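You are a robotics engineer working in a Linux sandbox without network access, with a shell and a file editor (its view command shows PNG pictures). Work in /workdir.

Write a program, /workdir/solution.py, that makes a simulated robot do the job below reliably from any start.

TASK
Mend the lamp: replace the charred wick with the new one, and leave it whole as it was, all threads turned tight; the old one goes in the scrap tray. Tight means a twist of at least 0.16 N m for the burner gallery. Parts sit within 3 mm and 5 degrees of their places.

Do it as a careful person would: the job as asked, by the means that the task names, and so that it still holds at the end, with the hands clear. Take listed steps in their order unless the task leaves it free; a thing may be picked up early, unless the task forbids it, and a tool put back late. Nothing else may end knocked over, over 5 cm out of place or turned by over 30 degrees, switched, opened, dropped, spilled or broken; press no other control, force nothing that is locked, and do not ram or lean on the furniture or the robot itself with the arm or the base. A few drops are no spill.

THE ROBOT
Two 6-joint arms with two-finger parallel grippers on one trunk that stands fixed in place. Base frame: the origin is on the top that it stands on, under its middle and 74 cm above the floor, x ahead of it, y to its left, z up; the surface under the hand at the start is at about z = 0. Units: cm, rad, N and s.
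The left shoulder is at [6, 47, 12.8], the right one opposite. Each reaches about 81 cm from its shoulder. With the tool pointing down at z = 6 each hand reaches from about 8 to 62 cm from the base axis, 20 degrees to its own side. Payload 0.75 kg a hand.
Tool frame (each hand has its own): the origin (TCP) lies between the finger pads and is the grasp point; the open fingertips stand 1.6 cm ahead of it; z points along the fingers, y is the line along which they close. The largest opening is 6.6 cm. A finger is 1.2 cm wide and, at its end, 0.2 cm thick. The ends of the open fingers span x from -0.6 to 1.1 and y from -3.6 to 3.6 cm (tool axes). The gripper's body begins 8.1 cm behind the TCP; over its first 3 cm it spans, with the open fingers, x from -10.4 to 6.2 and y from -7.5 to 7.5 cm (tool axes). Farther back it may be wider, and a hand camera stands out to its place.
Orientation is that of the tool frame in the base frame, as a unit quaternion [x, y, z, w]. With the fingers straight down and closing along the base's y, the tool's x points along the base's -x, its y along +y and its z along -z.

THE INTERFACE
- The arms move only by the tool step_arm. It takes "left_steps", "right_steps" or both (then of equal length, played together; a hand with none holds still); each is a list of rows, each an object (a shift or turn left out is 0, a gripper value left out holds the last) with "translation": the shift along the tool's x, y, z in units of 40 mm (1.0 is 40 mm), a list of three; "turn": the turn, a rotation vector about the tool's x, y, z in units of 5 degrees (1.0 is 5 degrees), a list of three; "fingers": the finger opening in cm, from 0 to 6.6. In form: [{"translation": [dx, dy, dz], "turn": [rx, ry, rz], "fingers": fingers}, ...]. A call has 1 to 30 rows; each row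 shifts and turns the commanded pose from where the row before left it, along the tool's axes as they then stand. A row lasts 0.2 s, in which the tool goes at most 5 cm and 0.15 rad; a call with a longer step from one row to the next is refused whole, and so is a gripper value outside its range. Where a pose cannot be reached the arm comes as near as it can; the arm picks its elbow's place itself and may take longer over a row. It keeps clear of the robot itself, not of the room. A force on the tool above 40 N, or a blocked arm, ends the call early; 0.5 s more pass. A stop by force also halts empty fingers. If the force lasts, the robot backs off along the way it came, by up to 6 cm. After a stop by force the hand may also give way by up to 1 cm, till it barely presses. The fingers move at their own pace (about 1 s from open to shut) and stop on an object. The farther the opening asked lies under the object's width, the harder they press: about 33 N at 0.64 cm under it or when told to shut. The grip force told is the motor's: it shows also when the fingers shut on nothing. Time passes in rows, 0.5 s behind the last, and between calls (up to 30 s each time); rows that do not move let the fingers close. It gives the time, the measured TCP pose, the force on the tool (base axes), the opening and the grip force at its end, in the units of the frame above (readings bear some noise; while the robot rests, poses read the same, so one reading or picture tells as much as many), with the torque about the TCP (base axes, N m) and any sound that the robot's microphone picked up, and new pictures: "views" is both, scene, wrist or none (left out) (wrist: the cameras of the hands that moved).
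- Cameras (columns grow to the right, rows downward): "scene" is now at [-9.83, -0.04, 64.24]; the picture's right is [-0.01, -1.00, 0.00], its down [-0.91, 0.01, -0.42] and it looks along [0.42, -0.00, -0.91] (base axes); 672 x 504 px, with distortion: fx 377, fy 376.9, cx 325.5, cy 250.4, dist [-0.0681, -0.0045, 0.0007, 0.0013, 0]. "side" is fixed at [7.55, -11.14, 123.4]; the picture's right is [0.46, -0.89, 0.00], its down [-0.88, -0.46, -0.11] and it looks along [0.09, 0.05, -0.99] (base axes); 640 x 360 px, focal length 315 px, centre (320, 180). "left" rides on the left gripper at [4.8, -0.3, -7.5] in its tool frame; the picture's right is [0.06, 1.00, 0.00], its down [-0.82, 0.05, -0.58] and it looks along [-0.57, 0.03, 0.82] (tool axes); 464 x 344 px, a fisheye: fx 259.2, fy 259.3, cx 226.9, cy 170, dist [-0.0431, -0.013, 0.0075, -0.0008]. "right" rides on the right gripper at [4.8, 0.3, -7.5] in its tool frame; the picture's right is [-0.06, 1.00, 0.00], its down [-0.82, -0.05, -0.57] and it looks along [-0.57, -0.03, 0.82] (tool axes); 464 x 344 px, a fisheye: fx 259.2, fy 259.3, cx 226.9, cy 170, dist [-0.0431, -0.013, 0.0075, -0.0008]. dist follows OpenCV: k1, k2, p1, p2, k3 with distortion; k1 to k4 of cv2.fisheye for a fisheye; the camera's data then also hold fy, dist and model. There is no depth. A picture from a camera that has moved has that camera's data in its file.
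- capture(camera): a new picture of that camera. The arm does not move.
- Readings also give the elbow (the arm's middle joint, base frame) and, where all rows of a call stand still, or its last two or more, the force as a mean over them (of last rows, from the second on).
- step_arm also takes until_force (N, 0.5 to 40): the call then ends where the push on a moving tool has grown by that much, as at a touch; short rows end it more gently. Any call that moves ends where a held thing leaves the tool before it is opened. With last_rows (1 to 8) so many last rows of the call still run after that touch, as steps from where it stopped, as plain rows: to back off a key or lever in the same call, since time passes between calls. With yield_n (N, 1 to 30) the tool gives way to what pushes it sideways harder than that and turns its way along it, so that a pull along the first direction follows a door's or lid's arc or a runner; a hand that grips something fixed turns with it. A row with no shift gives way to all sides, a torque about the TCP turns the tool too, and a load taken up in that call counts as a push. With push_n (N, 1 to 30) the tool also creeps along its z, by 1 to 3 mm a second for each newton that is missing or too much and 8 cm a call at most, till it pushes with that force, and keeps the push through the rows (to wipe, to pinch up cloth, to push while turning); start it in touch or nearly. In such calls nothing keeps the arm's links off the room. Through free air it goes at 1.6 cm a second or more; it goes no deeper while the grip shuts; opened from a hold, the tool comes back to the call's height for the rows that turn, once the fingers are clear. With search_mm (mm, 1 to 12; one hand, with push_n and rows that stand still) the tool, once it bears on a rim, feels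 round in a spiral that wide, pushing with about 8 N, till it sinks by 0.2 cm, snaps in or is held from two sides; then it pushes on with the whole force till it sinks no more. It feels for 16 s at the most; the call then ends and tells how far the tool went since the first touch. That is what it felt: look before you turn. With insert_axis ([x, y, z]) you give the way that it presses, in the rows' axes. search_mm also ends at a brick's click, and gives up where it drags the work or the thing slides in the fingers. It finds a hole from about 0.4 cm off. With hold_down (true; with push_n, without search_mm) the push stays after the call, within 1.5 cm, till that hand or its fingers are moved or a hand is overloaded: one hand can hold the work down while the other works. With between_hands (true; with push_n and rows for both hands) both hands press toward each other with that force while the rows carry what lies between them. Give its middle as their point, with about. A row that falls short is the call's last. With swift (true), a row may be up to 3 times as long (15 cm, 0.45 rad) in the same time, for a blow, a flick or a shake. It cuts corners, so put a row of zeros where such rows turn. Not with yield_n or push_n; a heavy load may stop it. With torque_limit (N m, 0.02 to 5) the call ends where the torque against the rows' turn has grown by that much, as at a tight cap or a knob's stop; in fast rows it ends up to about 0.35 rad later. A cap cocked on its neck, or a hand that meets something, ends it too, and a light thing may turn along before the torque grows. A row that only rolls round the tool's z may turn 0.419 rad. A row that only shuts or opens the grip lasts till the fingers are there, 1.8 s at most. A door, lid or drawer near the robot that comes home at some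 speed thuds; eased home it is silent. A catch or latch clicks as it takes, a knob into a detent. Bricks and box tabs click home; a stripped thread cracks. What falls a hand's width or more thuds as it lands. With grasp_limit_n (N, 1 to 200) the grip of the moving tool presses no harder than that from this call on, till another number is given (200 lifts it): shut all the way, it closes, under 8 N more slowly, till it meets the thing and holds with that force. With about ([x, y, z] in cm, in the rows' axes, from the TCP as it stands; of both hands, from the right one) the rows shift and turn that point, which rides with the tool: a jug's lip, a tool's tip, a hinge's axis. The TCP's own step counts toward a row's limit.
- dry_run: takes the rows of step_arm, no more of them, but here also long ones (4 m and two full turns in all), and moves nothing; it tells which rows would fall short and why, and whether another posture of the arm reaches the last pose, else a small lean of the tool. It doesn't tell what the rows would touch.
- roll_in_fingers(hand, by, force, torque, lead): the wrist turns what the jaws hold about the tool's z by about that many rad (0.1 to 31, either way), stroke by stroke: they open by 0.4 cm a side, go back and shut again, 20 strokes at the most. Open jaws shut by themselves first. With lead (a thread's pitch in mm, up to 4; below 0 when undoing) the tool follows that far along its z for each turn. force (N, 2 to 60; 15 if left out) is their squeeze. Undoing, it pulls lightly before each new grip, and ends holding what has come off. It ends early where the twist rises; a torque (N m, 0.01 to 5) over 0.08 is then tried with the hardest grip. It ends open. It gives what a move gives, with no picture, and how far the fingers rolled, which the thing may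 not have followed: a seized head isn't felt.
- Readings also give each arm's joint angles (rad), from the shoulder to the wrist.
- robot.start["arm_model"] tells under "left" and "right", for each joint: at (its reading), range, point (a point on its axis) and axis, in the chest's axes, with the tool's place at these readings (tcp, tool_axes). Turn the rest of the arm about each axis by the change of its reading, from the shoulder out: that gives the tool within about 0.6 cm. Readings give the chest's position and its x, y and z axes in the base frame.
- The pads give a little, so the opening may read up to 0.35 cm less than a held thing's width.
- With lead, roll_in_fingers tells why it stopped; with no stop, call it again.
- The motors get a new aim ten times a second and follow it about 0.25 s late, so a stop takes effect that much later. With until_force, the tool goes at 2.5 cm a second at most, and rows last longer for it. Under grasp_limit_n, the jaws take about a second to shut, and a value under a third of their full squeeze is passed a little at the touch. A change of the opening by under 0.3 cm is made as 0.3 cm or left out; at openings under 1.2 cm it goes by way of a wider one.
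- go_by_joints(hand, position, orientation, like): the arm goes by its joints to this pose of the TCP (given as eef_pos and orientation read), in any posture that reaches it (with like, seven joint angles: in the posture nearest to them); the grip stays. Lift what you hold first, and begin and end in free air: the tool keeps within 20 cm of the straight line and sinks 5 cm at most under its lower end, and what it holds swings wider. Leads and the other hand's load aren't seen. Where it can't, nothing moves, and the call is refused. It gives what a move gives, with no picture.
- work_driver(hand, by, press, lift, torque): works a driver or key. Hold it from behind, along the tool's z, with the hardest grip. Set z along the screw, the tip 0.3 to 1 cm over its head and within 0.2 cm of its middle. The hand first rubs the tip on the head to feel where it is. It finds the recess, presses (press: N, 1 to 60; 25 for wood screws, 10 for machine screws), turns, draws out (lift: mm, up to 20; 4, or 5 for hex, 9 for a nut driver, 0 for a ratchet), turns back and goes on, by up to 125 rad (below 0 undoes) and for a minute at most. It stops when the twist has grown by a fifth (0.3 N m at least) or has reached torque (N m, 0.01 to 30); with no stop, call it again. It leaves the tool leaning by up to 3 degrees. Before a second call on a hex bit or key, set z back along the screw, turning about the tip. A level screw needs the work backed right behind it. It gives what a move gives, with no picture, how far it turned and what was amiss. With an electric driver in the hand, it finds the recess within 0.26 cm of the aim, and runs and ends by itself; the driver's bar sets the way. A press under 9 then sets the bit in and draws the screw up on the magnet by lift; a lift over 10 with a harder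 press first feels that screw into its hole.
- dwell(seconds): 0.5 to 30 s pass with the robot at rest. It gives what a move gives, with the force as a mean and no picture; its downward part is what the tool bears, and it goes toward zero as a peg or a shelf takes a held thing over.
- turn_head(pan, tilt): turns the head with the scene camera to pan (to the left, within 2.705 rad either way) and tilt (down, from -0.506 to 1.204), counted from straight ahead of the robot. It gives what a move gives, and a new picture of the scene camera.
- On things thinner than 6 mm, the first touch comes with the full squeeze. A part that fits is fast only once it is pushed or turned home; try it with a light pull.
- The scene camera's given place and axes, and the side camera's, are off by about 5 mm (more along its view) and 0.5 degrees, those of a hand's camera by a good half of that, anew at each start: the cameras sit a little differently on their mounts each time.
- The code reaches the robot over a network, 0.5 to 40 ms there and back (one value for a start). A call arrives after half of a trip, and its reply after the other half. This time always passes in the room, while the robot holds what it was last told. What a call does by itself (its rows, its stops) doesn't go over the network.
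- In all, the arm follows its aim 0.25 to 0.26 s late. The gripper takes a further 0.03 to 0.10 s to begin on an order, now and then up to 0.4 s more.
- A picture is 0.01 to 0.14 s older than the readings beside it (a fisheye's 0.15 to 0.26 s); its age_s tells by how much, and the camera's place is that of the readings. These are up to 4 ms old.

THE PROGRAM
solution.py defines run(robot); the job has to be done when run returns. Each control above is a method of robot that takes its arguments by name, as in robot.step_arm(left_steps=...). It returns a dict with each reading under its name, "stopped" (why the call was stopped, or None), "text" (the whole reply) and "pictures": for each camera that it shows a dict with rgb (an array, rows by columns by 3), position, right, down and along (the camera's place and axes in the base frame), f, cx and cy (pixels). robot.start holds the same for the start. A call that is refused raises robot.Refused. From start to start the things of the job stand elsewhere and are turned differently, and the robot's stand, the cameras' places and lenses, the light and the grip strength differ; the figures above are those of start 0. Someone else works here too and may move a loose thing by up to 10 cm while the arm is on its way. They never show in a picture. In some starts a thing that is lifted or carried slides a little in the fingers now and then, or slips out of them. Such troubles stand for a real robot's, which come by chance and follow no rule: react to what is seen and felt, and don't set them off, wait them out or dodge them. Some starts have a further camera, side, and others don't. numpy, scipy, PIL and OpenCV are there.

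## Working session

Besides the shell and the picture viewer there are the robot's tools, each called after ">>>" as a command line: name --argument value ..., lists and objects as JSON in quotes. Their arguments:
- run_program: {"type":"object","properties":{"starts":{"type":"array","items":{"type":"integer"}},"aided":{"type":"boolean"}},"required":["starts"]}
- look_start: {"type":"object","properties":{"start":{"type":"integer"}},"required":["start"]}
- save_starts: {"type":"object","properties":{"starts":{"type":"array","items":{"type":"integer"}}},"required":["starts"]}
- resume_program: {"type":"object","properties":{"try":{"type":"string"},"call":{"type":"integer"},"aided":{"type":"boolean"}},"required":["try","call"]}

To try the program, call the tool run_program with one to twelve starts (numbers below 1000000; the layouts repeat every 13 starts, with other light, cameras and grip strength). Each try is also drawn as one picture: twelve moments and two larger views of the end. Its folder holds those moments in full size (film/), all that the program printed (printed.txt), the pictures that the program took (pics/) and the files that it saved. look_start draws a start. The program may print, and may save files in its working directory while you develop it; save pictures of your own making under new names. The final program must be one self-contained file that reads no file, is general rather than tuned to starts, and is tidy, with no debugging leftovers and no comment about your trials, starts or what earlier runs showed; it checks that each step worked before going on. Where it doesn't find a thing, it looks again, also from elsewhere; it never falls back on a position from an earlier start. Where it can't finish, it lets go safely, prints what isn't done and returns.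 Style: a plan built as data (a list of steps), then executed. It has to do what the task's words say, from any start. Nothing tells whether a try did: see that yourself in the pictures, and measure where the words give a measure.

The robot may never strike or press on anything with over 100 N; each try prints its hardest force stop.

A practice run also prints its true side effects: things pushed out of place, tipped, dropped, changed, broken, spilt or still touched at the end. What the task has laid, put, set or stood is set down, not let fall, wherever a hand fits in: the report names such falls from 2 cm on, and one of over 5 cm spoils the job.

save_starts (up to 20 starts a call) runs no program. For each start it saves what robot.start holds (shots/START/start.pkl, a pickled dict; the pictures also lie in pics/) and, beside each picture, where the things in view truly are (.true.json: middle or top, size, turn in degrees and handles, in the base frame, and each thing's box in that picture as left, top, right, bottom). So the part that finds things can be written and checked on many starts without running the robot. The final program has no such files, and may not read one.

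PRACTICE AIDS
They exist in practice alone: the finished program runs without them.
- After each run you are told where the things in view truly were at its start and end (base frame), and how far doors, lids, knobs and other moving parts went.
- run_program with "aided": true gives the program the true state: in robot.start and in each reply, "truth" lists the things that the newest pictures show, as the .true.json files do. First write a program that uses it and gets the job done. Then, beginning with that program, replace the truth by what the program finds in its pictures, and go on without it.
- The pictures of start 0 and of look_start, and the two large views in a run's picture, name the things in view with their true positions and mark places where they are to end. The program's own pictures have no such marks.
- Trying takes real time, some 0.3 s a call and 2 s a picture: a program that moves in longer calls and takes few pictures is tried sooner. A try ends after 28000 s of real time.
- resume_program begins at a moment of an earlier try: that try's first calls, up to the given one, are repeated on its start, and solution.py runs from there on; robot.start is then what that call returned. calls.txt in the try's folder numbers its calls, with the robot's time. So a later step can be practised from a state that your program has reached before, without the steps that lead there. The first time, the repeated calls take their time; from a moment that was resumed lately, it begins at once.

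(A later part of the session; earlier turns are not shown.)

View /workdir/view/sc0.png

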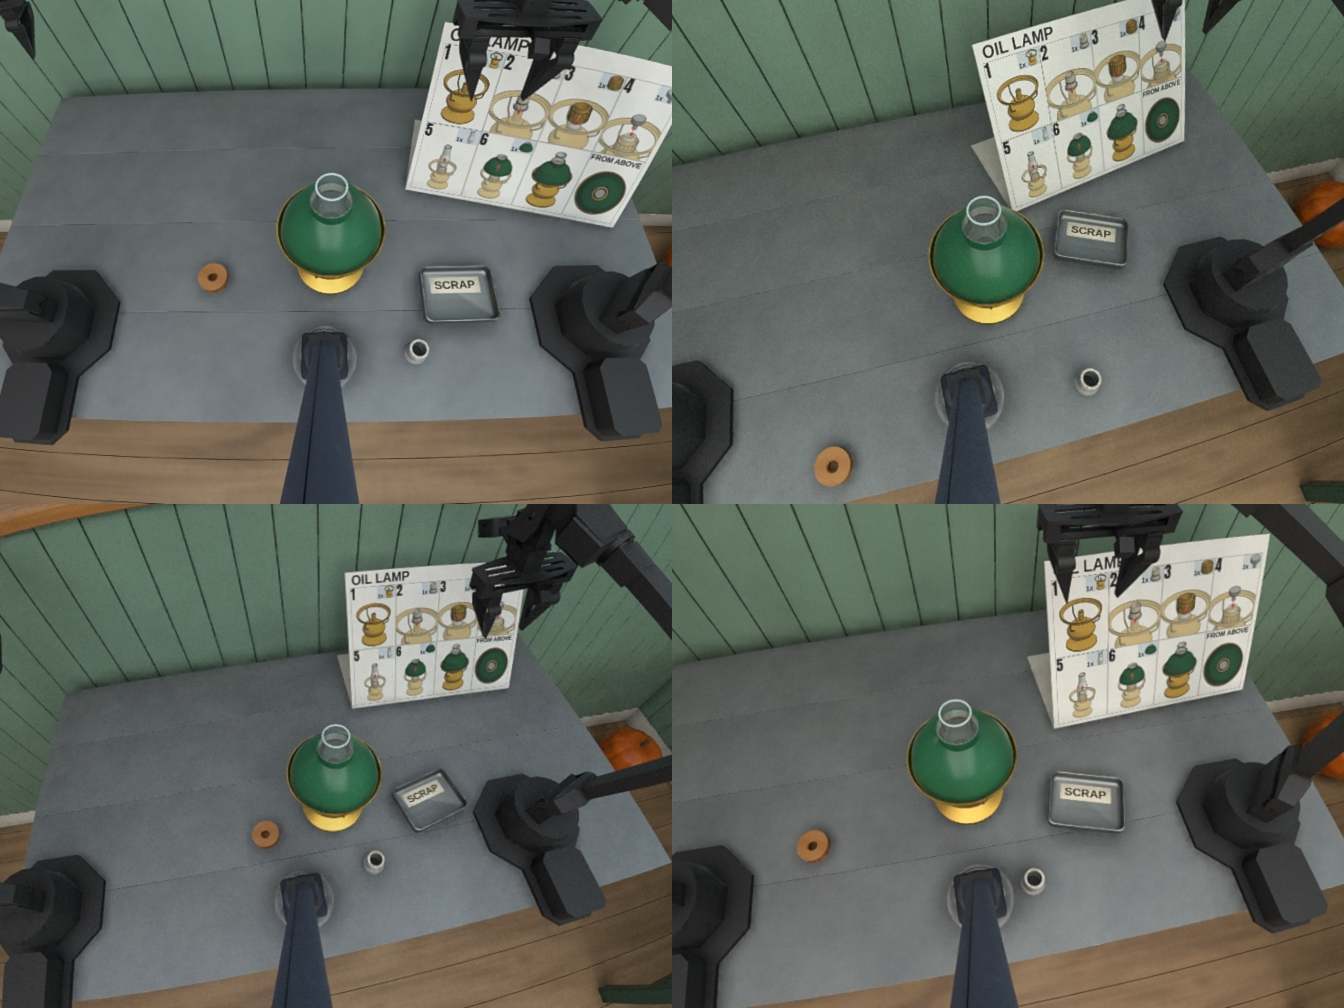

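View /workdir/view/sc1.png

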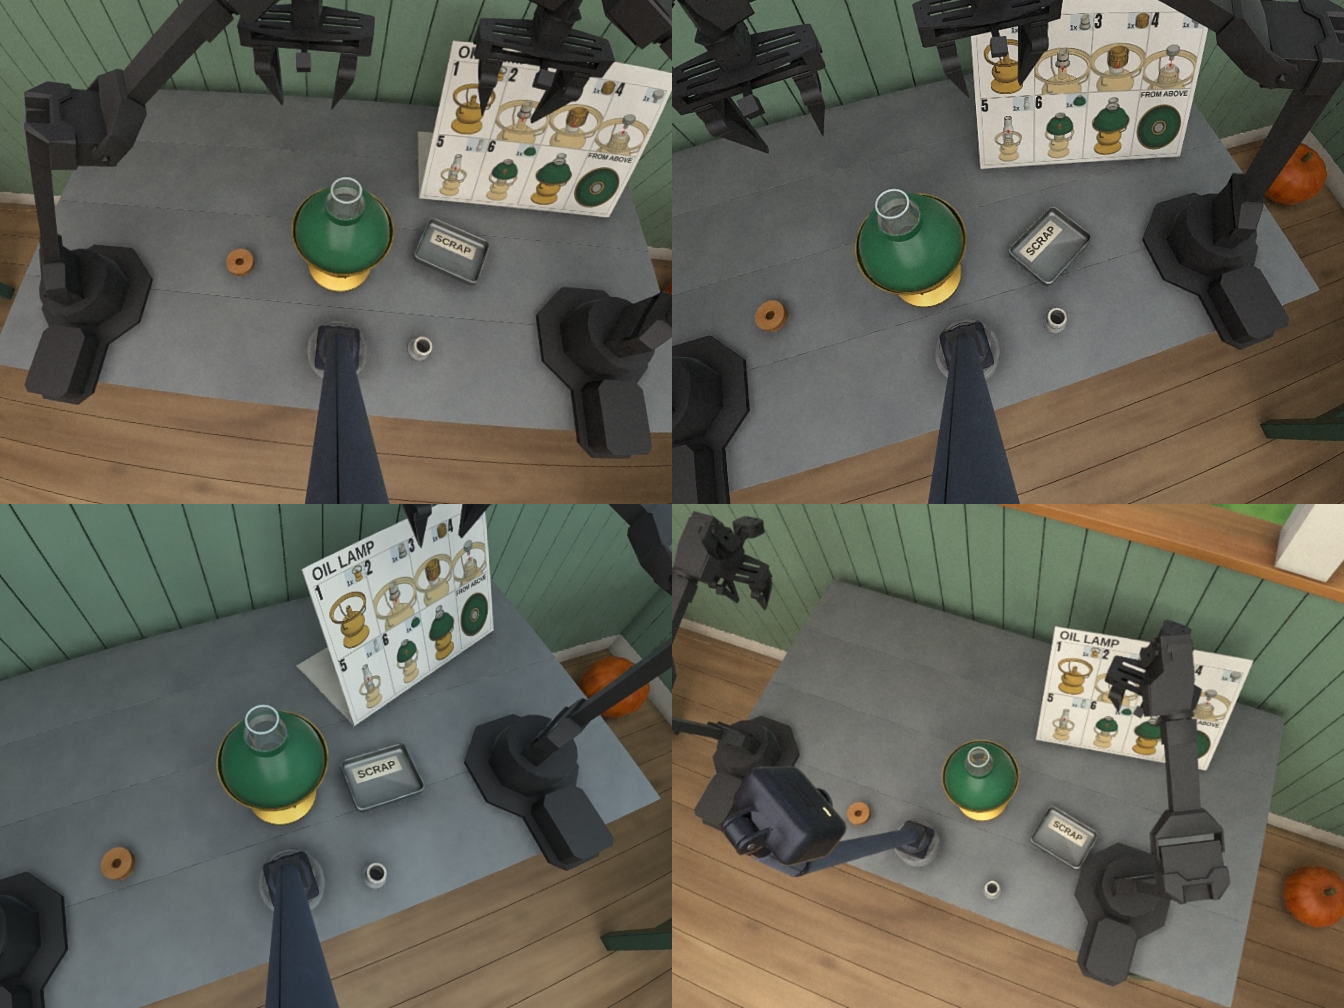

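View /workdir/view/sc2.png

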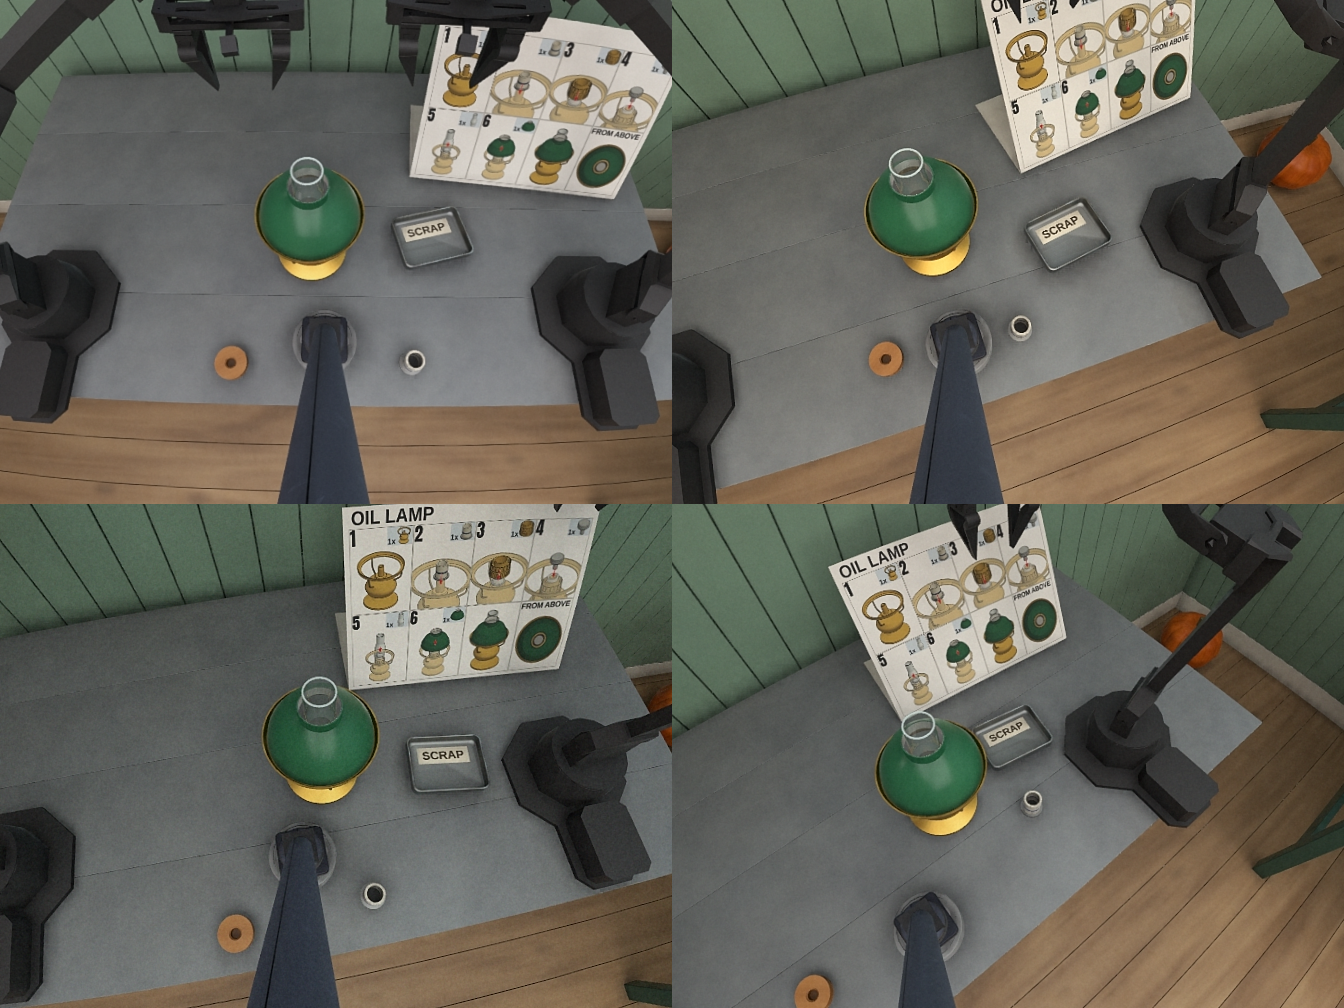

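View /workdir/view/leaf0.png

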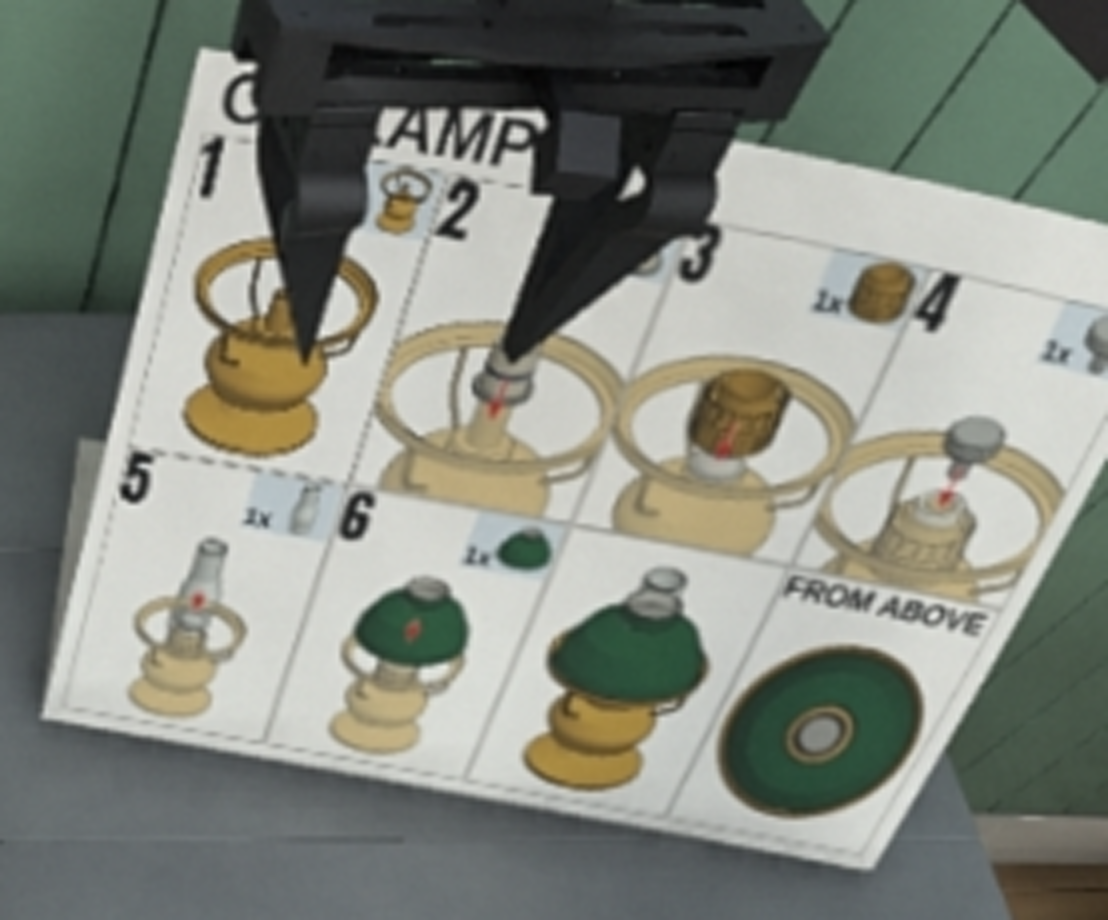

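```bash
cd /workdir; mkdir -p dev; cat > dev/base.py <<'EOF'
import numpy as np, cv2, pickle, time
from scipy.spatial.transform import Rotation as Rot
np.set_printoptions(precision=2, suppress=True, linewidth=200)

def pose_of(r, hand):
    return np.array(r[hand+'_eef_pos'], float), Rot.from_quat(r[hand+'_orientation']).as_matrix()

def tool_R(az, lean=0.0, roll=0.0):
    """az: heading (deg) toward which the fingers lean; lean from straight down"""
    R0 = np.diag([-1.0, 1.0, -1.0])
    return Rot.from_euler('z', az, degrees=True).as_matrix() @ Rot.from_euler('y', -lean, degrees=True).as_matrix() @ R0 @ Rot.from_euler('z', roll, degrees=True).as_matrix()

def rows_between(p0, R0, p1, R1, step=2.5, turn=0.12, n=None):
    rv = Rot.from_matrix(R0.T @ R1).as_rotvec()
    if n is None:
        n = max(1, int(np.ceil(max(np.linalg.norm(p1-p0)/step, np.linalg.norm(rv)/turn))))
    rows = []
    R = R0
    for i in range(n):
        rows.append({'translation': (R.T @ (p1-p0)/n/4).tolist(), 'turn': (np.degrees(rv)/n/5).tolist()})
        R = R @ Rot.from_rotvec(rv/n).as_matrix()
    return rows

LOG = []
def keep(tag, r):
    LOG.append((tag, r))
def dump(name='log.pkl'):
    pickle.dump(LOG, open(name, 'wb'))
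EOF
cat > dev/e1.py <<'EOF'
def run(robot):
    r = robot.start
    print([k for k in r.keys()])
    print(r.get('truth'))
    print([a for a in dir(robot) if not a.startswith('_')])
    # does the command persist between calls?
    for i in range(3):
        r = robot.step_arm(right_steps=[{}]*2)
        print(r['t'], r['right_eef_pos'], r['right_orientation'])
    print(r['text'])
    p, R = pose_of(r, 'right')
    for tgt, Rt in [((24,-22,34), tool_R(45,20)), ((18,-14,30), tool_R(75,40)), ((18,-8,30), tool_R(75,30))]:
        tgt = np.array(tgt, float)
        rows = rows_between(p, R, tgt, Rt)
        print(robot.dry_run(right_steps=rows)['text'])
        r = robot.step_arm(right_steps=rows, views='both')
        keep('look', r)
        pm, Rm = pose_of(r, 'right')
        print(r['t'], r['stopped'], pm-tgt, np.degrees(Rot.from_matrix(Rm@Rt.T).as_rotvec()), r['right_contact_force'], r['right_joint angles'])
        r = robot.step_arm(right_steps=[{}]*3)
        pm, Rm = pose_of(r, 'right')
        print(r['t'], r['stopped'], pm-tgt, np.degrees(Rot.from_matrix(Rm@Rt.T).as_rotvec()), r['right_contact_force'])
        p, R = tgt, Rt
    r = robot.turn_head(pan=-0.7, tilt=0.7); keep('head', r)
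    print(r['text'])
    r = robot.capture(camera='right'); keep('cap', r)
    print(r.keys()); print(r['text'])
    dump()
EOF
cat dev/base.py dev/e1.py > solution.py
```

```text
(no output)
```

>>> run_program --starts '[0]' --aided true

```text
start 0: the program ran to its end; ended at 13 s after 14 calls; force stops 0; side effects: none; picture: runs/002_start0/film.png
truly, at the start (base frame, cm): lamp base middle [17.8, -1.2, 7.0], turned -109.0 degrees; new wick middle [1.2, -15.1, 1.8], turned -102.0 degrees; lamp chimney middle [17.8, -1.2, 17.9], turned -109.0 degrees; lamp shade middle [17.8, -1.2, 17.3], turned -109.0 degrees; flame spreader middle [17.8, -1.2, 13.9], turned -109.0 degrees; scrap top [10.9, -23.5, 0.4], turned -89.0 degrees; leaflet middle [38.3, -39.1, 13.3], turned -102.0 degrees; scrap tray middle [10.9, -23.5, 1.1], turned -89.0 degrees
truly, at the end (base frame, cm): lamp base middle [17.8, -1.2, 7.0], turned -109.0 degrees; new wick middle [1.2, -15.1, 1.8], turned -102.0 degrees; lamp chimney middle [17.8, -1.2, 17.9], turned -109.0 degrees; lamp shade middle [17.8, -1.2, 17.3], turned -109.0 degrees; flame spreader middle [17.8, -1.2, 13.9], turned -109.0 degrees; scrap top [10.9, -23.5, 0.4], turned -89.0 degrees; scrap tray middle [10.9, -23.5, 1.1], turned -89.0 degrees; leaflet middle [38.3, -39.1, 13.3], turned -102.0 degrees; wooden holder middle [14.5, 20.0, 0.8], turned -121.0 degrees
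 'start']
1.0 [28.24, -21.29, 30.87] [-0.003, 1.0, -0.006, -0.007]
1.9 [28.25, -21.3, 30.87] [-0.002, 1.0, -0.006, -0.007]
2.9 [28.25, -21.3, 30.87] [-0.002, 1.0, -0.006, -0.007]
t: 2.9
left_eef_pos: [39.64, 46.91, 30.39]
left_orientation: [0.001, 1.0, 0.001, -0.011]
left_contact_force: [-3.5, -0.9, -1.3]
left_mean force: [-3.7, 0.04, -3.0]
left_torque: [0.02, -0.14, -0.01]
left_gripper_width: 6.6
left_finger_force: 0.2
left_joint angles: [0.003, -0.031, 0.0, 1.353, -0.002, 1.841, 0.002]
left_elbow: [10.99, 47.01, 43.01]
right_eef_pos: [28.25, -21.3, 30.87]
right_orientation: [-0.002, 1.0, -0.006, -0.007]
right_contact_force: [-1.0, 0.8, -0.7]
right_mean force: [-0.72, 0.7, -0.17]
right_torque: [-0.07, -0.06, -0.12]
right_gripper_width: 6.6
right_finger_force: 0.1
right_joint angles: [0.855, -0.017, 0.0, 1.319, 0.003, 1.857, 0.852]
right_elbow: [9.59, -42.9, 42.89]
right joints allow a turn about the tool's z of: [2.094, -3.84]
chest position: [0.01, -0.02, 12.8]
chest axes: [[1.0, 0.0, 0.0], [0.0, 1.0, 0.0], [0.0, 0.0, 1.0]]
head pan, tilt: [-0.007, 1.141]
every row is in reach
5.0 None [ 0.2  -0.02  0.05] [-0.08 -0.18 -0.87] [4.1, 5.8, 5.5] [0.993, -0.333, 0.0, 1.574, -0.079, 1.559, 0.208]
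6.2 None [0.18 0.01 0.04] [-0.   -0.17 -0.6 ] [3.7, 6.2, 6.4]
every row is in reach
8.0 None [ 0.12 -0.11 -0.04] [-0.61 -0.52 -0.7 ] [2.7, 5.6, 5.1] [1.18, -0.443, 0.0, 1.916, 0.08, 0.984, -0.143]
9.1 None [ 0.09 -0.09 -0.14] [-0.68 -0.44 -0.67] [3.5, 6.1, 4.2]
every row is in reach
10.3 None [ 0.14 -0.46 -0.41] [-0.17 -0.65 -0.07] [-2.0, -7.3, -5.5] [1.258, -0.175, 0.0, 1.628, 0.016, 1.166, -0.056]
11.4 None [ 0.2  -0.33 -0.37] [-0.65 -0.57 -0.15] [-2.1, -7.6, -5.9]
t: 12.9
left_eef_pos: [39.66, 46.9, 30.42]
left_orientation: [0.001, 1.0, 0.001, -0.011]
left_contact_force: [-2.6, 0.2, -0.1]
left_torque: [0.02, -0.09, 0.02]
left_gripper_width: 6.6
left_finger_force: 0.0
left_joint angles: [0.003, -0.031, 0.0, 1.351, -0.002, 1.843, 0.002]
left_elbow: [10.99, 47.01, 43.01]
right_eef_pos: [18.19, -8.31, 29.66]
right_orientation: [-0.589, 0.767, 0.151, 0.206]
right_contact_force: [-1.2, -8.0, -5.7]
right_torque: [0.08, -0.16, 0.05]
right_gripper_width: 6.6
right_finger_force: 0.0
right_joint angles: [1.258, -0.166, 0.0, 1.614, 0.014, 1.178, -0.054]
right_elbow: [6.3, -46.1, 43.39]
chest position: [0.01, -0.02, 12.8]
chest axes: [[1.0, 0.0, 0.0], [0.0, 1.0, 0.0], [0.0, 0.0, 1.0]]
head pan, tilt: [-0.7, 0.7]
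dict_keys(['stopped', 'text', 'taken', 'truth', 'pictures'])
taken
```

```bash
cd /workdir; ls -R runs/002_start0; head -c 3000 runs/002_start0/printed.txt; cat runs/002_start0/calls.txt
```

```text
runs/002_start0:
calls.txt
film
film.png
log.pkl
pics
printed.txt
solution.py

runs/002_start0/film:
00_0s.png
01_0s.png
02_5s.png
03_5s.png
04_8s.png
05_8s.png
06_10s.png
07_10s.png
08_13s.png
09_13s.png
10_13s.png
11_13s.png

runs/002_start0/pics:
000_left.json
000_left.png
000_right.json
000_right.png
000_scene.json
000_scene.png
000_side.json
000_side.png
005_right.json
005_right.png
005_scene.json
005_scene.png
008_right.json
008_right.png
008_scene.json
008_scene.png
011_right.json
011_right.png
011_scene.json
011_scene.png
013_scene.json
013_scene.png
014_right.json
014_right.png
['stopped', 'text', 't', 'left_eef_pos', 'left_orientation', 'left_contact_force', 'left_torque', 'left_gripper_width', 'left_finger_force', 'left_joint angles', 'left_elbow', 'right_eef_pos', 'right_orientation', 'right_contact_force', 'right_torque', 'right_gripper_width', 'right_finger_force', 'right_joint angles', 'right_elbow', 'chest position', 'chest axes', 'head pan, tilt', 'truth', 'pictures', 'arm_model']
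[{'name': 'lamp base', 'centre': [17.8, -1.2, 7.0], 'size': [16.5, 16.5, 14.0], 'yaw': -109.0, 'tilt': 0, 'foot_top_z': [0.0, 14.0]}, {'name': 'new wick', 'centre': [1.2, -15.1, 1.8], 'size': [3.9, 3.7, 3.6], 'yaw': -102.0, 'tilt': 0, 'foot_top_z': [0.0, 3.6]}, {'name': 'lamp chimney', 'centre': [17.8, -1.2, 17.9], 'size': [5.9, 5.9, 13.5], 'yaw': -109.0, 'tilt': 0, 'foot_top_z': [11.2, 24.7]}, {'name': 'lamp shade', 'centre': [17.8, -1.2, 17.3], 'size': [15.2, 15.2, 8.2], 'yaw': -109.0, 'tilt': 0, 'foot_top_z': [13.2, 21.4]}, {'name': 'flame spreader', 'centre': [17.8, -1.2, 13.9], 'size': [3.6, 3.6, 3.3], 'yaw': -109.0, 'tilt': 0, 'foot_top_z': [12.2, 15.5]}, {'name': 'scrap', 'top': [10.9, -23.5, 0.4], 'size': [12.4, 9.4], 'yaw': -89.0}, {'name': 'leaflet', 'centre': [38.3, -39.1, 13.3], 'size': [42.0, 19.3, 26.5], 'yaw': -102.0, 'tilt': 0, 'foot_top_z': [0.0, 26.5]}, {'name': 'scrap tray', 'centre': [10.9, -23.5, 1.1], 'size': [13.0, 10.0, 2.2], 'yaw': -89.0, 'tilt': 0, 'foot_top_z': [0.0, 2.2]}]
['Refused', 'start']
1.0 [28.24, -21.29, 30.87] [-0.003, 1.0, -0.006, -0.007]
1.9 [28.25, -21.3, 30.87] [-0.002, 1.0, -0.006, -0.007]
2.9 [28.25, -21.3, 30.87] [-0.002, 1.0, -0.006, -0.007]
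t: 2.9
left_eef_pos: [39.64, 46.91, 30.39]
left_orientation: [0.001, 1.0, 0.001, -0.011]
left_contact_force: [-3.5, -0.9, -1.3]
left_mean force: [-3.7, 0.04, -3.0]
left_torque: [0.02, -0.14, -0.01]
left_gripper_width: 6.6
left_finger_force: 0.2
left_joint angles: [0.003, -0.031, 0.0, 1.353, -0.002, 1.841, 0.002]
left_elbow: [10.99, 47.01, 43.01]
right_eef_pos: [28.25, -21.3, 30.87]
right_orientation: [-0.002, 1.0, -0.006, -0.007]
right_contact_force: [-1.0, 0.8, -0.7]
right_mean force: [-0.72, 0.7, -0.17]
right_torque: [-0.07, -0.06, -0.12]
right_gripper_width: 6.6
right_finger_force: 0.1
right_joint angles: [0.855, -0.017, 0.0, 1.319, 0.003, 1.857, 0.852]
right_elbow: [9.59, -42.9, 42.89]
right joints allow a turn about the tool's z of: [2.094, -3.84]
chest position: [0.01, -0.02, 12.8]
chest axes: [[1.0, 0.0, 0.0], [0.0, 1.0, 0.0], [0.0, 0.0, 1.0]]
head pan, tilt: [-0.007, 1.141]
every row is in reach
5.0 None [ 0.2  -0.02  0.05] [-0.08 -0.18 -0.87] [4.1, 5.8, 5.5] [0.993, -0.333, 0.0, 1.574, -0.079, 1.559, 0.208]
6.2 None [0.18 0.01 0.04] [-0.   -0.17 -0.6 ] [3.7, 6.2, 6.4]
every row is in reach
8.0 None [ 0.12 -0.11 -0.04] [-0.61 -0.52 -0.7 ] [2.7, 5.6, 5.1] [1.18, -0.443, 0.0, 1.916, 0.08, 0.984, -0.143]
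9.1 None [ 0.09 -0.09 -0.14] [-0.68 -0.44 -0.67] [3.5, 6.1, 4.2]
every row is in reach
10.3 None [ 0.14 -0.46 -0.41] [-0.17 -0.65 -0.07] [-2.0, -71 1.0 s step_arm
2 1.9 s step_arm
3 2.9 s step_arm
4 2.9 s dry_run
5 5.0 s step_arm
6 6.2 s step_arm
7 6.2 s dry_run
8 8.0 s step_arm
9 9.1 s step_arm
10 9.2 s dry_run
11 10.3 s step_arm
12 11.4 s step_arm
13 12.9 s turn_head
14 13.0 s capture
```

View /workdir/runs/002_start0/film.png

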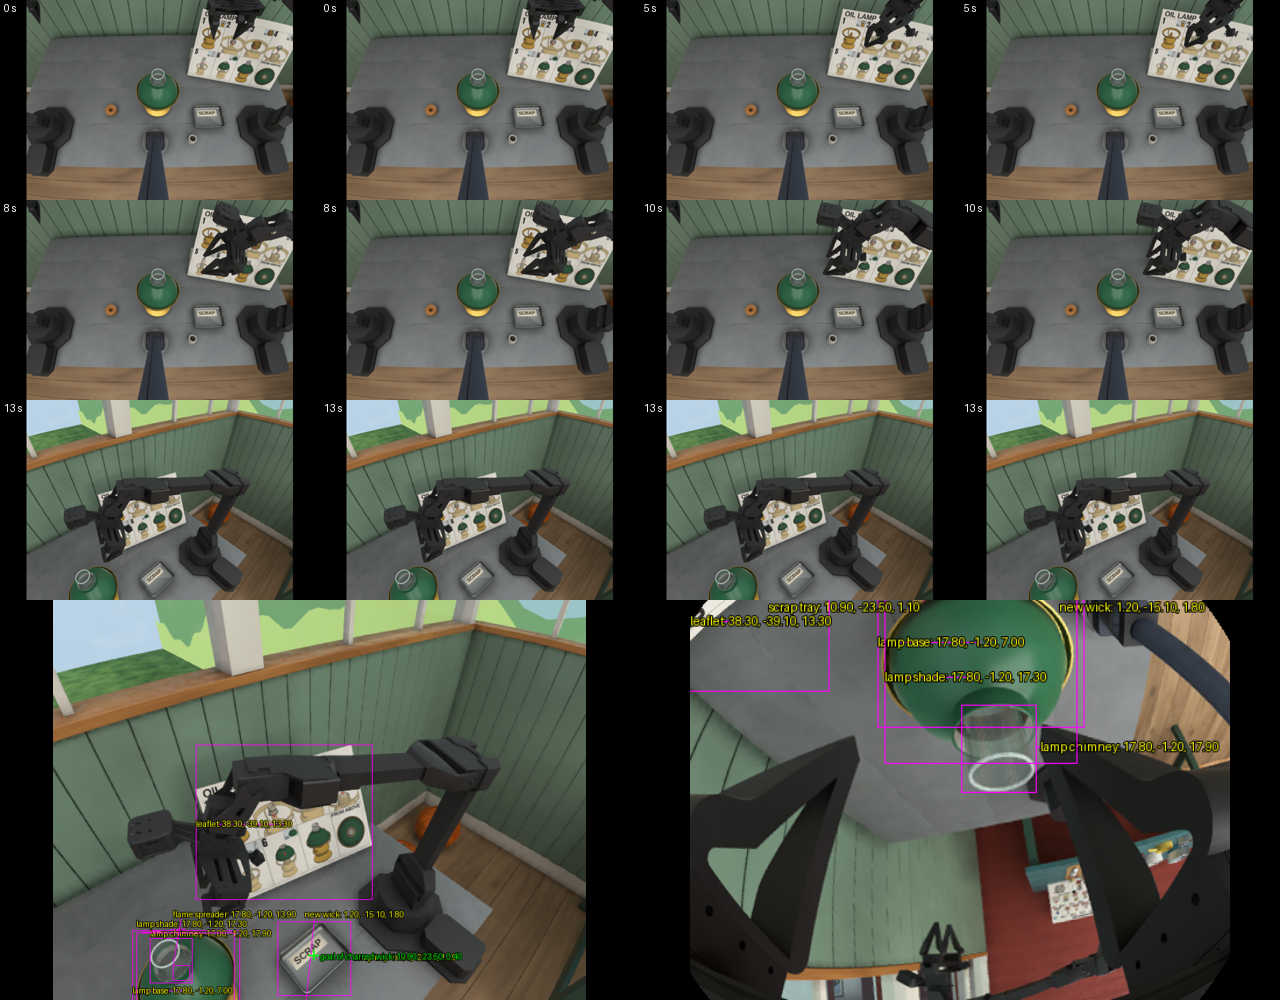

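```bash
cd /workdir; cat > dev/mont.py <<'EOF'
import sys, cv2, numpy as np
def mont(ims, cols=2, scale=1.0):
    ims=[cv2.resize(i,None,fx=scale,fy=scale,interpolation=cv2.INTER_CUBIC) for i in ims]
    h=max(i.shape[0] for i in ims); w=max(i.shape[1] for i in ims)
    rows=(len(ims)+cols-1)//cols
    out=np.zeros((rows*h,cols*w,3),np.uint8)
    for k,i in enumerate(ims):
        out[k//cols*h:k//cols*h+i.shape[0],k%cols*w:k%cols*w+i.shape[1]]=i
    return out
if __name__=='__main__':
    out,cols,scale=sys.argv[1],int(sys.argv[2]),float(sys.argv[3])
    ims=[]
    for f in sys.argv[4:]:
        im=cv2.imread(f)
        cv2.putText(im,f.split('/')[-1][:-4],(4,12),0,0.4,(0,255,255),1)
        ims.append(im)
    cv2.imwrite(out,mont(ims,cols,scale))
EOF
python3 dev/mont.py view/a.png 2 1.5 runs/002_start0/pics/0{00,05,08,11}_right.png
```

```text
(no output)
```

View /workdir/view/a.png

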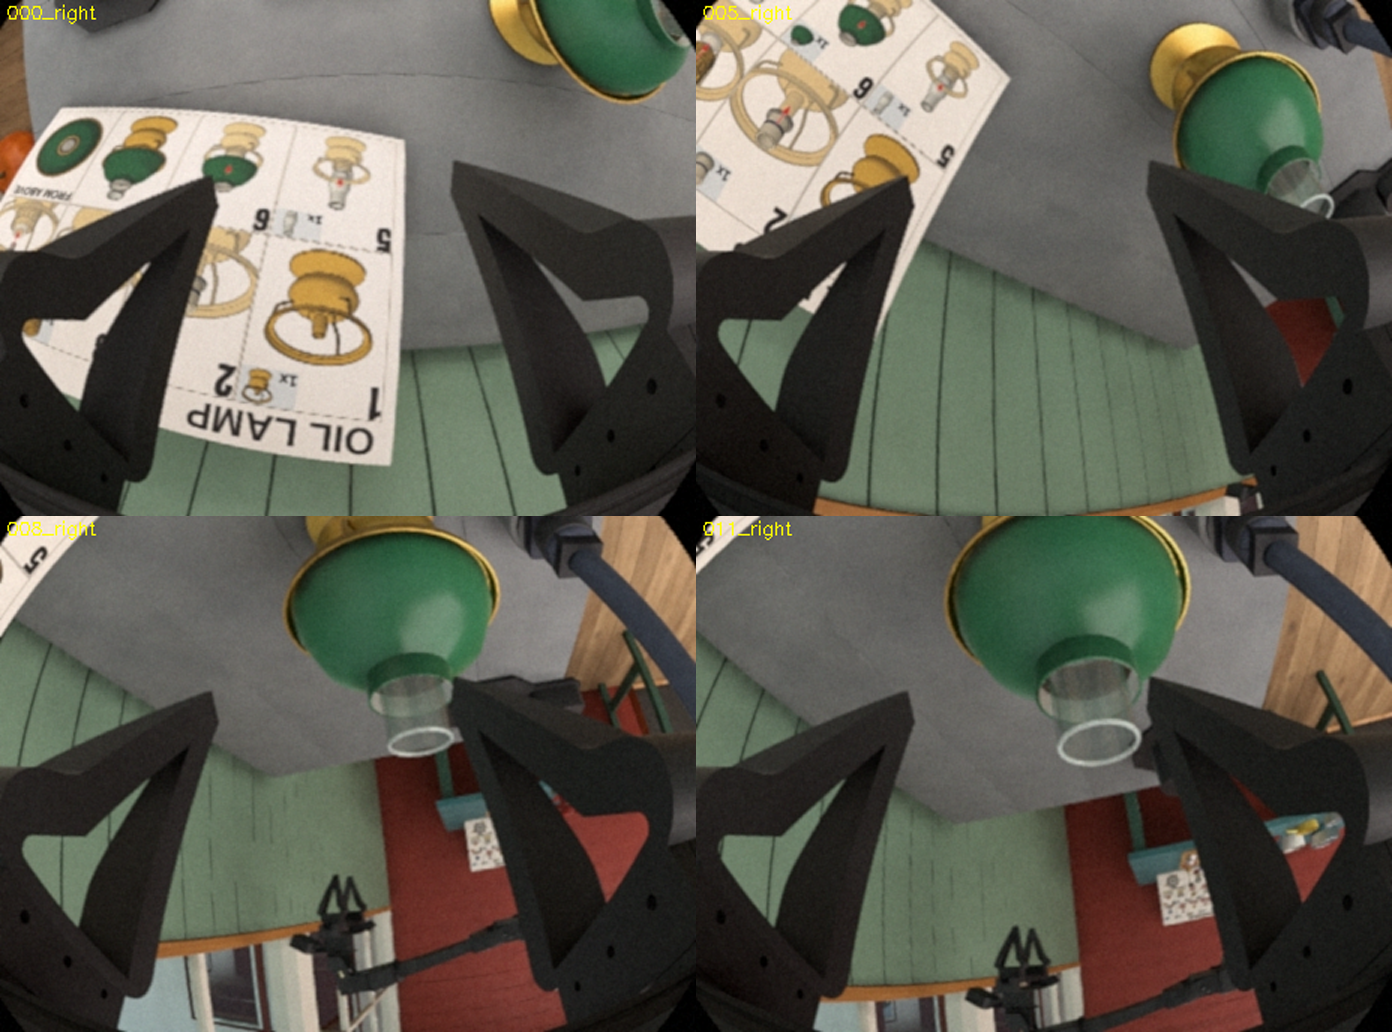

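```bash
cd /workdir; cat >> dev/base.py <<'EOF'

class Kin:
    def __init__(self, start, hand):
        m = start['arm_model'][hand]
        self.idx = [0, 1, 3, 4, 5, 6]
        self.at = np.array(m['at'])[self.idx]
        self.rng = np.array(m['range'])[self.idx]
        C = np.array(start['chest axes']).T; c = np.array(start['chest position'])
        self.pt = np.array(m['point'])[self.idx] @ C.T + c
        ax = np.array(m['axis'])[self.idx] @ C.T
        self.ax = ax/np.linalg.norm(ax, axis=1)[:, None]
        self.tcp = C @ np.array(m['tcp']) + c
        self.R = Rot.from_matrix(C @ np.array(m['tool_axes']).T).as_matrix()
    def fk(self, q, full=False):
        R = np.eye(3); t = np.zeros(3); pts = []; axs = []
        for i in range(6):
            pts.append(R @ self.pt[i] + t); axs.append(R @ self.ax[i])
            Ri = Rot.from_rotvec(self.ax[i]*(q[i]-self.at[i])).as_matrix()
            t = t + R @ (self.pt[i] - Ri @ self.pt[i]); R = R @ Ri
        if full: return R @ self.tcp + t, R @ self.R, np.array(pts), np.array(axs)
        return R @ self.tcp + t, R @ self.R
    def jac(self, q):
        p, R, pts, axs = self.fk(q, True)
        return np.vstack([np.cross(axs, p-pts).T, axs.T])
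    def ik(self, p, R, q=None):
        q = np.array(self.at if q is None else q, float)
        W = np.array([1, 1, 1, 20, 20, 20.])
        for it in range(100):
            pp, RR = self.fk(q)
            e = np.r_[p-pp, Rot.from_matrix(R @ RR.T).as_rotvec()]*W
            if np.linalg.norm(e) < 1e-3: break
            J = self.jac(q)*W[:, None]
            dq = np.linalg.solve(J.T@J+0.5*np.eye(6), J.T@e)
            q = np.clip(q+dq*min(1, 0.3/np.abs(dq).max()), self.rng[:, 0], self.rng[:, 1])
        return q, np.linalg.norm(e)

class Cam:
    def __init__(self, pic):
        self.rgb = pic.get('rgb')
        self.p = np.array(pic['position'], float)
        self.R = Rot.from_matrix(np.array([pic['right'], pic['down'], pic['along']], float).T).as_matrix()
        self.f = np.array([pic['f'], pic.get('fy', pic['f'])]); self.c = np.array([pic['cx'], pic['cy']])
        self.model = pic.get('model', 'pinhole'); self.k = np.array(pic.get('dist', [0]*5), float)
    def proj_cam(self, X):
        X = np.asarray(X, float); k = self.k
        if self.model == 'fisheye':
            r = np.maximum(np.hypot(X[..., 0], X[..., 1]), 1e-9); th = np.arctan2(r, X[..., 2]); t2 = np.minimum(th, 1.5)**2
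            d = X[..., :2]*(th*(1+t2*(k[0]+t2*(k[1]+t2*(k[2]+t2*k[3]))))/r)[..., None]
        else:
            x = X[..., 0]/X[..., 2]; y = X[..., 1]/X[..., 2]; r2 = x*x+y*y
            g = 1+r2*(k[0]+r2*(k[1]+r2*k[4]))
            d = np.stack([x*g+2*k[2]*x*y+k[3]*(r2+2*x*x), y*g+k[2]*(r2+2*y*y)+2*k[3]*x*y], -1)
        return d*self.f+self.c
    def proj(self, P):
        return self.proj_cam((np.asarray(P, float)-self.p) @ self.R)
    def ray_cam(self, uv):
        d = (np.asarray(uv, float)-self.c)/self.f; k = self.k
        if self.model == 'fisheye':
            rd = np.maximum(np.linalg.norm(d, axis=-1), 1e-9); th = rd.copy()
            for _ in range(12):
                t2 = th*th; th = rd/(1+t2*(k[0]+t2*(k[1]+t2*(k[2]+t2*k[3]))))
            return np.concatenate([d*(np.sin(th)/rd)[..., None], np.cos(th)[..., None]], -1)
        X = np.concatenate([d, np.ones(d.shape[:-1]+(1,))], -1)
        for _ in range(12):
            X[..., :2] += d-(self.proj_cam(X)-self.c)/self.f
        return X/np.linalg.norm(X, axis=-1)[..., None]
    def ray(self, uv):
        return self.ray_cam(uv) @ self.R.T
    def on_plane(self, uv, z):
        d = self.ray(uv)
        return self.p+d*((z-self.p[2])/d[..., 2])[..., None]

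class Arm:
    def __init__(self, robot, hand, cmd=None):
        self.robot, self.hand = robot, hand
        self.r = robot.start
        self.p, self.R = pose_of(robot.start, hand) if cmd is None else cmd
    def step(self, rows, **kw):
        self.r = self.robot.step_arm(**{self.hand+'_steps': rows}, **kw)
        return self.r
    def go(self, p, R=None, step=2.5, hold=0, tag=None, **kw):
        p = np.array(p, float); R = self.R if R is None else R
        rows = rows_between(self.p, self.R, p, R, step)+[{}]*hold
        while len(rows) > 30:
            self.step(rows[:30]); rows = rows[30:]
        r = self.step(rows, **kw)
        self.p, self.R = p, R
        self.report(tag or '')
        if tag: keep(tag, r)
        return r
    def report(self, tag=''):
        r = self.r; pm, Rm = pose_of(r, self.hand)
        print(f"{tag:10s} t={r['t']:.1f} {r['stopped']} p={pm} dp={pm-self.p} dR={np.degrees(Rot.from_matrix(Rm@self.R.T).as_rotvec())} F={r[self.hand+'_contact_force']} w={r[self.hand+'_gripper_width']} g={r[self.hand+'_finger_force']}")
    def grip(self, w, tag=None, **kw):
        r = self.step([{'fingers': w}], **kw); self.report(tag or 'grip')
        if tag: keep(tag, r)
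        return r
EOF
cat > dev/e2.py <<'EOF'
def run(robot):
    a = Arm(robot, 'right')
    V = dict(views='wrist', hold=1)
    a.go((26,-24,30), tool_R(10,15))
    a.go((31,-31,25), tool_R(-5,25), tag='leaf', **V)
    a.go((29,-41,25), tool_R(-5,25), tag='leaf', **V)
    a.go((27,-50,25), tool_R(-10,25), tag='leaf', **V)
    a.go((29,-41,25), tool_R(-5,25))
    a.go((28,-24,16), tool_R(10,20), tag='leaf', **V)
    a.go((25,-33,16), tool_R(0,20), tag='leaf', **V)
    a.go((22,-25,22), tool_R(50,20))
    a.go((17,-15,12), tool_R(75,35), tag='side', **V)
    a.go((17,-14,18), tool_R(75,45), tag='side', **V)
    a.go((17,-10,23), tool_R(75,50), tag='side', **V)
    a.go((17,-8,28), tool_R(75,10), tag='top', **V)
    a.go((17.8,-1.2,28), tool_R(75,10), tag='top', **V)
    a.go((17.8,-1.2,28), tool_R(75,0), tag='top', **V)
    a.go((14,-16,29), tool_R(75,0), tag='top', **V)
    a.go((4,-17,12), tool_R(90,0), tag='wick', **V)
    a.go((1.2,-17,7), tool_R(90,0), tag='wick', **V)
    a.go((1.2,-20,4), tool_R(90,35), tag='wick', **V)
    dump()
EOF
cat dev/base.py dev/e2.py > solution.py
```

```text
(no output)
```

>>> run_program --starts '[0]' --aided true

```text
start 0: the program ran to its end; ended at 30 s after 18 calls; force stops 0; side effects: none; picture: runs/003_start0/film.png
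truly, at the start (base frame, cm): lamp base middle [17.8, -1.2, 7.0], turned -109.0 degrees; new wick middle [1.2, -15.1, 1.8], turned -102.0 degrees; lamp chimney middle [17.8, -1.2, 17.9], turned -109.0 degrees; lamp shade middle [17.8, -1.2, 17.3], turned -109.0 degrees; flame spreader middle [17.8, -1.2, 13.9], turned -109.0 degrees; scrap top [10.9, -23.5, 0.4], turned -89.0 degrees; leaflet middle [38.3, -39.1, 13.3], turned -102.0 degrees; scrap tray middle [10.9, -23.5, 1.1], turned -89.0 degrees
truly, at the end (base frame, cm): lamp base middle [17.8, -1.2, 7.0], turned -109.0 degrees; new wick middle [1.2, -15.1, 1.8], turned -102.0 degrees; lamp chimney middle [17.8, -1.2, 17.9], turned -109.0 degrees; lamp shade middle [17.8, -1.2, 17.3], turned -109.0 degrees; burner gallery middle [17.8, -1.2, 11.2], turned -109.0 degrees; flame spreader middle [17.8, -1.2, 13.9], turned -109.0 degrees; charred wick middle [17.8, -1.2, 12.2], turned -109.0 degrees; scrap top [10.9, -23.5, 0.4], turned -89.0 degrees; scrap tray middle [10.9, -23.5, 1.1], turned -89.0 degrees; leaflet middle [38.3, -39.1, 13.3], turned -102.0 degrees; wooden holder middle [14.5, 20.0, 0.8], turned -121.0 degrees
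           t=1.2 None p=[ 26.05 -23.83  30.17] dp=[0.05 0.17 0.17] dR=[ 0.01  0.37 -0.63] F=[3.9, 5.4, 6.1] w=6.6 g=0.1
leaf       t=2.7 None p=[ 30.77 -30.72  25.08] dp=[-0.23  0.28  0.08] dR=[0.24 0.37 0.82] F=[4.8, 5.4, 4.8] w=6.6 g=0.1
leaf       t=4.5 None p=[ 29.1  -41.12  24.92] dp=[ 0.1  -0.12 -0.08] dR=[ 0.56 -0.12  0.31] F=[4.6, 1.5, 5.1] w=6.6 g=0.0
leaf       t=6.1 None p=[ 27.24 -50.24  24.93] dp=[ 0.24 -0.24 -0.07] dR=[ 0.94 -0.    0.45] F=[4.6, 1.7, 4.2] w=6.6 g=0.0
           t=7.5 None p=[ 28.46 -41.15  24.4 ] dp=[-0.54 -0.15 -0.6 ] dR=[ 0.45  0.58 -0.08] F=[-2.4, -3.6, -5.8] w=6.6 g=0.0
leaf       t=9.8 None p=[ 27.64 -24.61  15.81] dp=[-0.36 -0.61 -0.19] dR=[-0.11  0.23 -0.23] F=[-3.7, -6.4, -3.3] w=6.6 g=0.0
leaf       t=11.3 None p=[ 24.95 -32.73  16.29] dp=[-0.05  0.27  0.29] dR=[ 0.26 -0.17  0.51] F=[4.7, 5.8, 2.4] w=6.6 g=0.0
           t=13.5 None p=[ 21.93 -25.38  21.77] dp=[-0.07 -0.38 -0.23] dR=[-0.23 -0.11 -0.86] F=[-2.7, -3.9, -6.1] w=6.6 g=0.0
side       t=15.4 None p=[ 17.16 -15.03  12.33] dp=[ 0.16 -0.03  0.33] dR=[ 0.6  -0.41 -0.44] F=[0.6, 0.8, 4.4] w=6.6 g=0.2
side       t=16.8 None p=[ 17.01 -14.36  17.24] dp=[ 0.01 -0.36 -0.76] dR=[-1.28 -0.01 -0.29] F=[-0.5, -0.5, -6.4] w=6.6 g=0.2
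side       t=18.1 None p=[ 16.99 -10.43  22.7 ] dp=[-0.01 -0.43 -0.3 ] dR=[-0.67 -0.55 -0.17] F=[-1.0, -7.4, -4.1] w=6.6 g=0.1
top        t=20.1 None p=[17.18 -8.33 27.93] dp=[ 0.18 -0.33 -0.07] dR=[-0.56 -0.4  -0.13] F=[-2.2, -9.7, -7.0] w=6.6 g=0.1
top        t=21.4 None p=[17.93 -1.37 27.89] dp=[ 0.13 -0.17 -0.11] dR=[-0.63 -0.31 -0.13] F=[-2.2, -14.5, -7.9] w=6.6 g=0.1
top        t=22.6 None p=[17.95 -1.29 27.98] dp=[ 0.15 -0.09 -0.02] dR=[-0.39 -0.44 -0.21] F=[-4.5, -18.8, -9.9] w=6.6 g=0.2
top        t=24.7 None p=[ 13.85 -15.61  28.98] dp=[-0.15  0.39 -0.02] dR=[-0.22 -0.46 -0.11] F=[1.9, 9.6, 6.5] w=6.6 g=0.0
wick       t=27.1 None p=[  4.15 -16.89  12.2 ] dp=[0.15 0.11 0.2 ] dR=[ 0.57 -0.41 -0.32] F=[1.3, 2.4, 4.5] w=6.6 g=0.0
wick       t=28.4 None p=[  1.45 -16.92   7.35] dp=[0.25 0.08 0.35] dR=[ 0.57 -0.41 -0.16] F=[2.0, 1.7, 4.3] w=6.6 g=0.1
wick       t=30.4 None p=[  1.61 -19.71   4.09] dp=[0.41 0.29 0.09] dR=[ 0.38 -0.93 -0.29] F=[-0.7, 6.9, 0.9] w=6.6 g=0.1
```

```bash
cd /workdir; ls runs/003_start0/pics/*right.png; python3 - <<'EOF'
import sys; sys.path.insert(0,'dev')
from mont import *
import glob
f=sorted(glob.glob('runs/003_start0/pics/*right.png'))[1:]
ims=[cv2.imread(x)[::-1,::-1].copy() for x in f]
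cv2.imwrite('view/a.png',mont(ims[:4],2,1.7))
cv2.imwrite('view/b.png',mont(ims[5:9],2,1.7))
cv2.imwrite('view/c.png',mont(ims[9:],2,1.5))
EOF
```

```text
runs/003_start0/pics/000_right.png
runs/003_start0/pics/002_right.png
runs/003_start0/pics/003_right.png
runs/003_start0/pics/004_right.png
runs/003_start0/pics/007_right.png
runs/003_start0/pics/008_right.png
runs/003_start0/pics/011_right.png
runs/003_start0/pics/012_right.png
runs/003_start0/pics/014_right.png
runs/003_start0/pics/015_right.png
runs/003_start0/pics/016_right.png
runs/003_start0/pics/017_right.png
runs/003_start0/pics/019_right.png
runs/003_start0/pics/020_right.png
runs/003_start0/pics/021_right.png
runs/003_start0/pics/023_right.png
```

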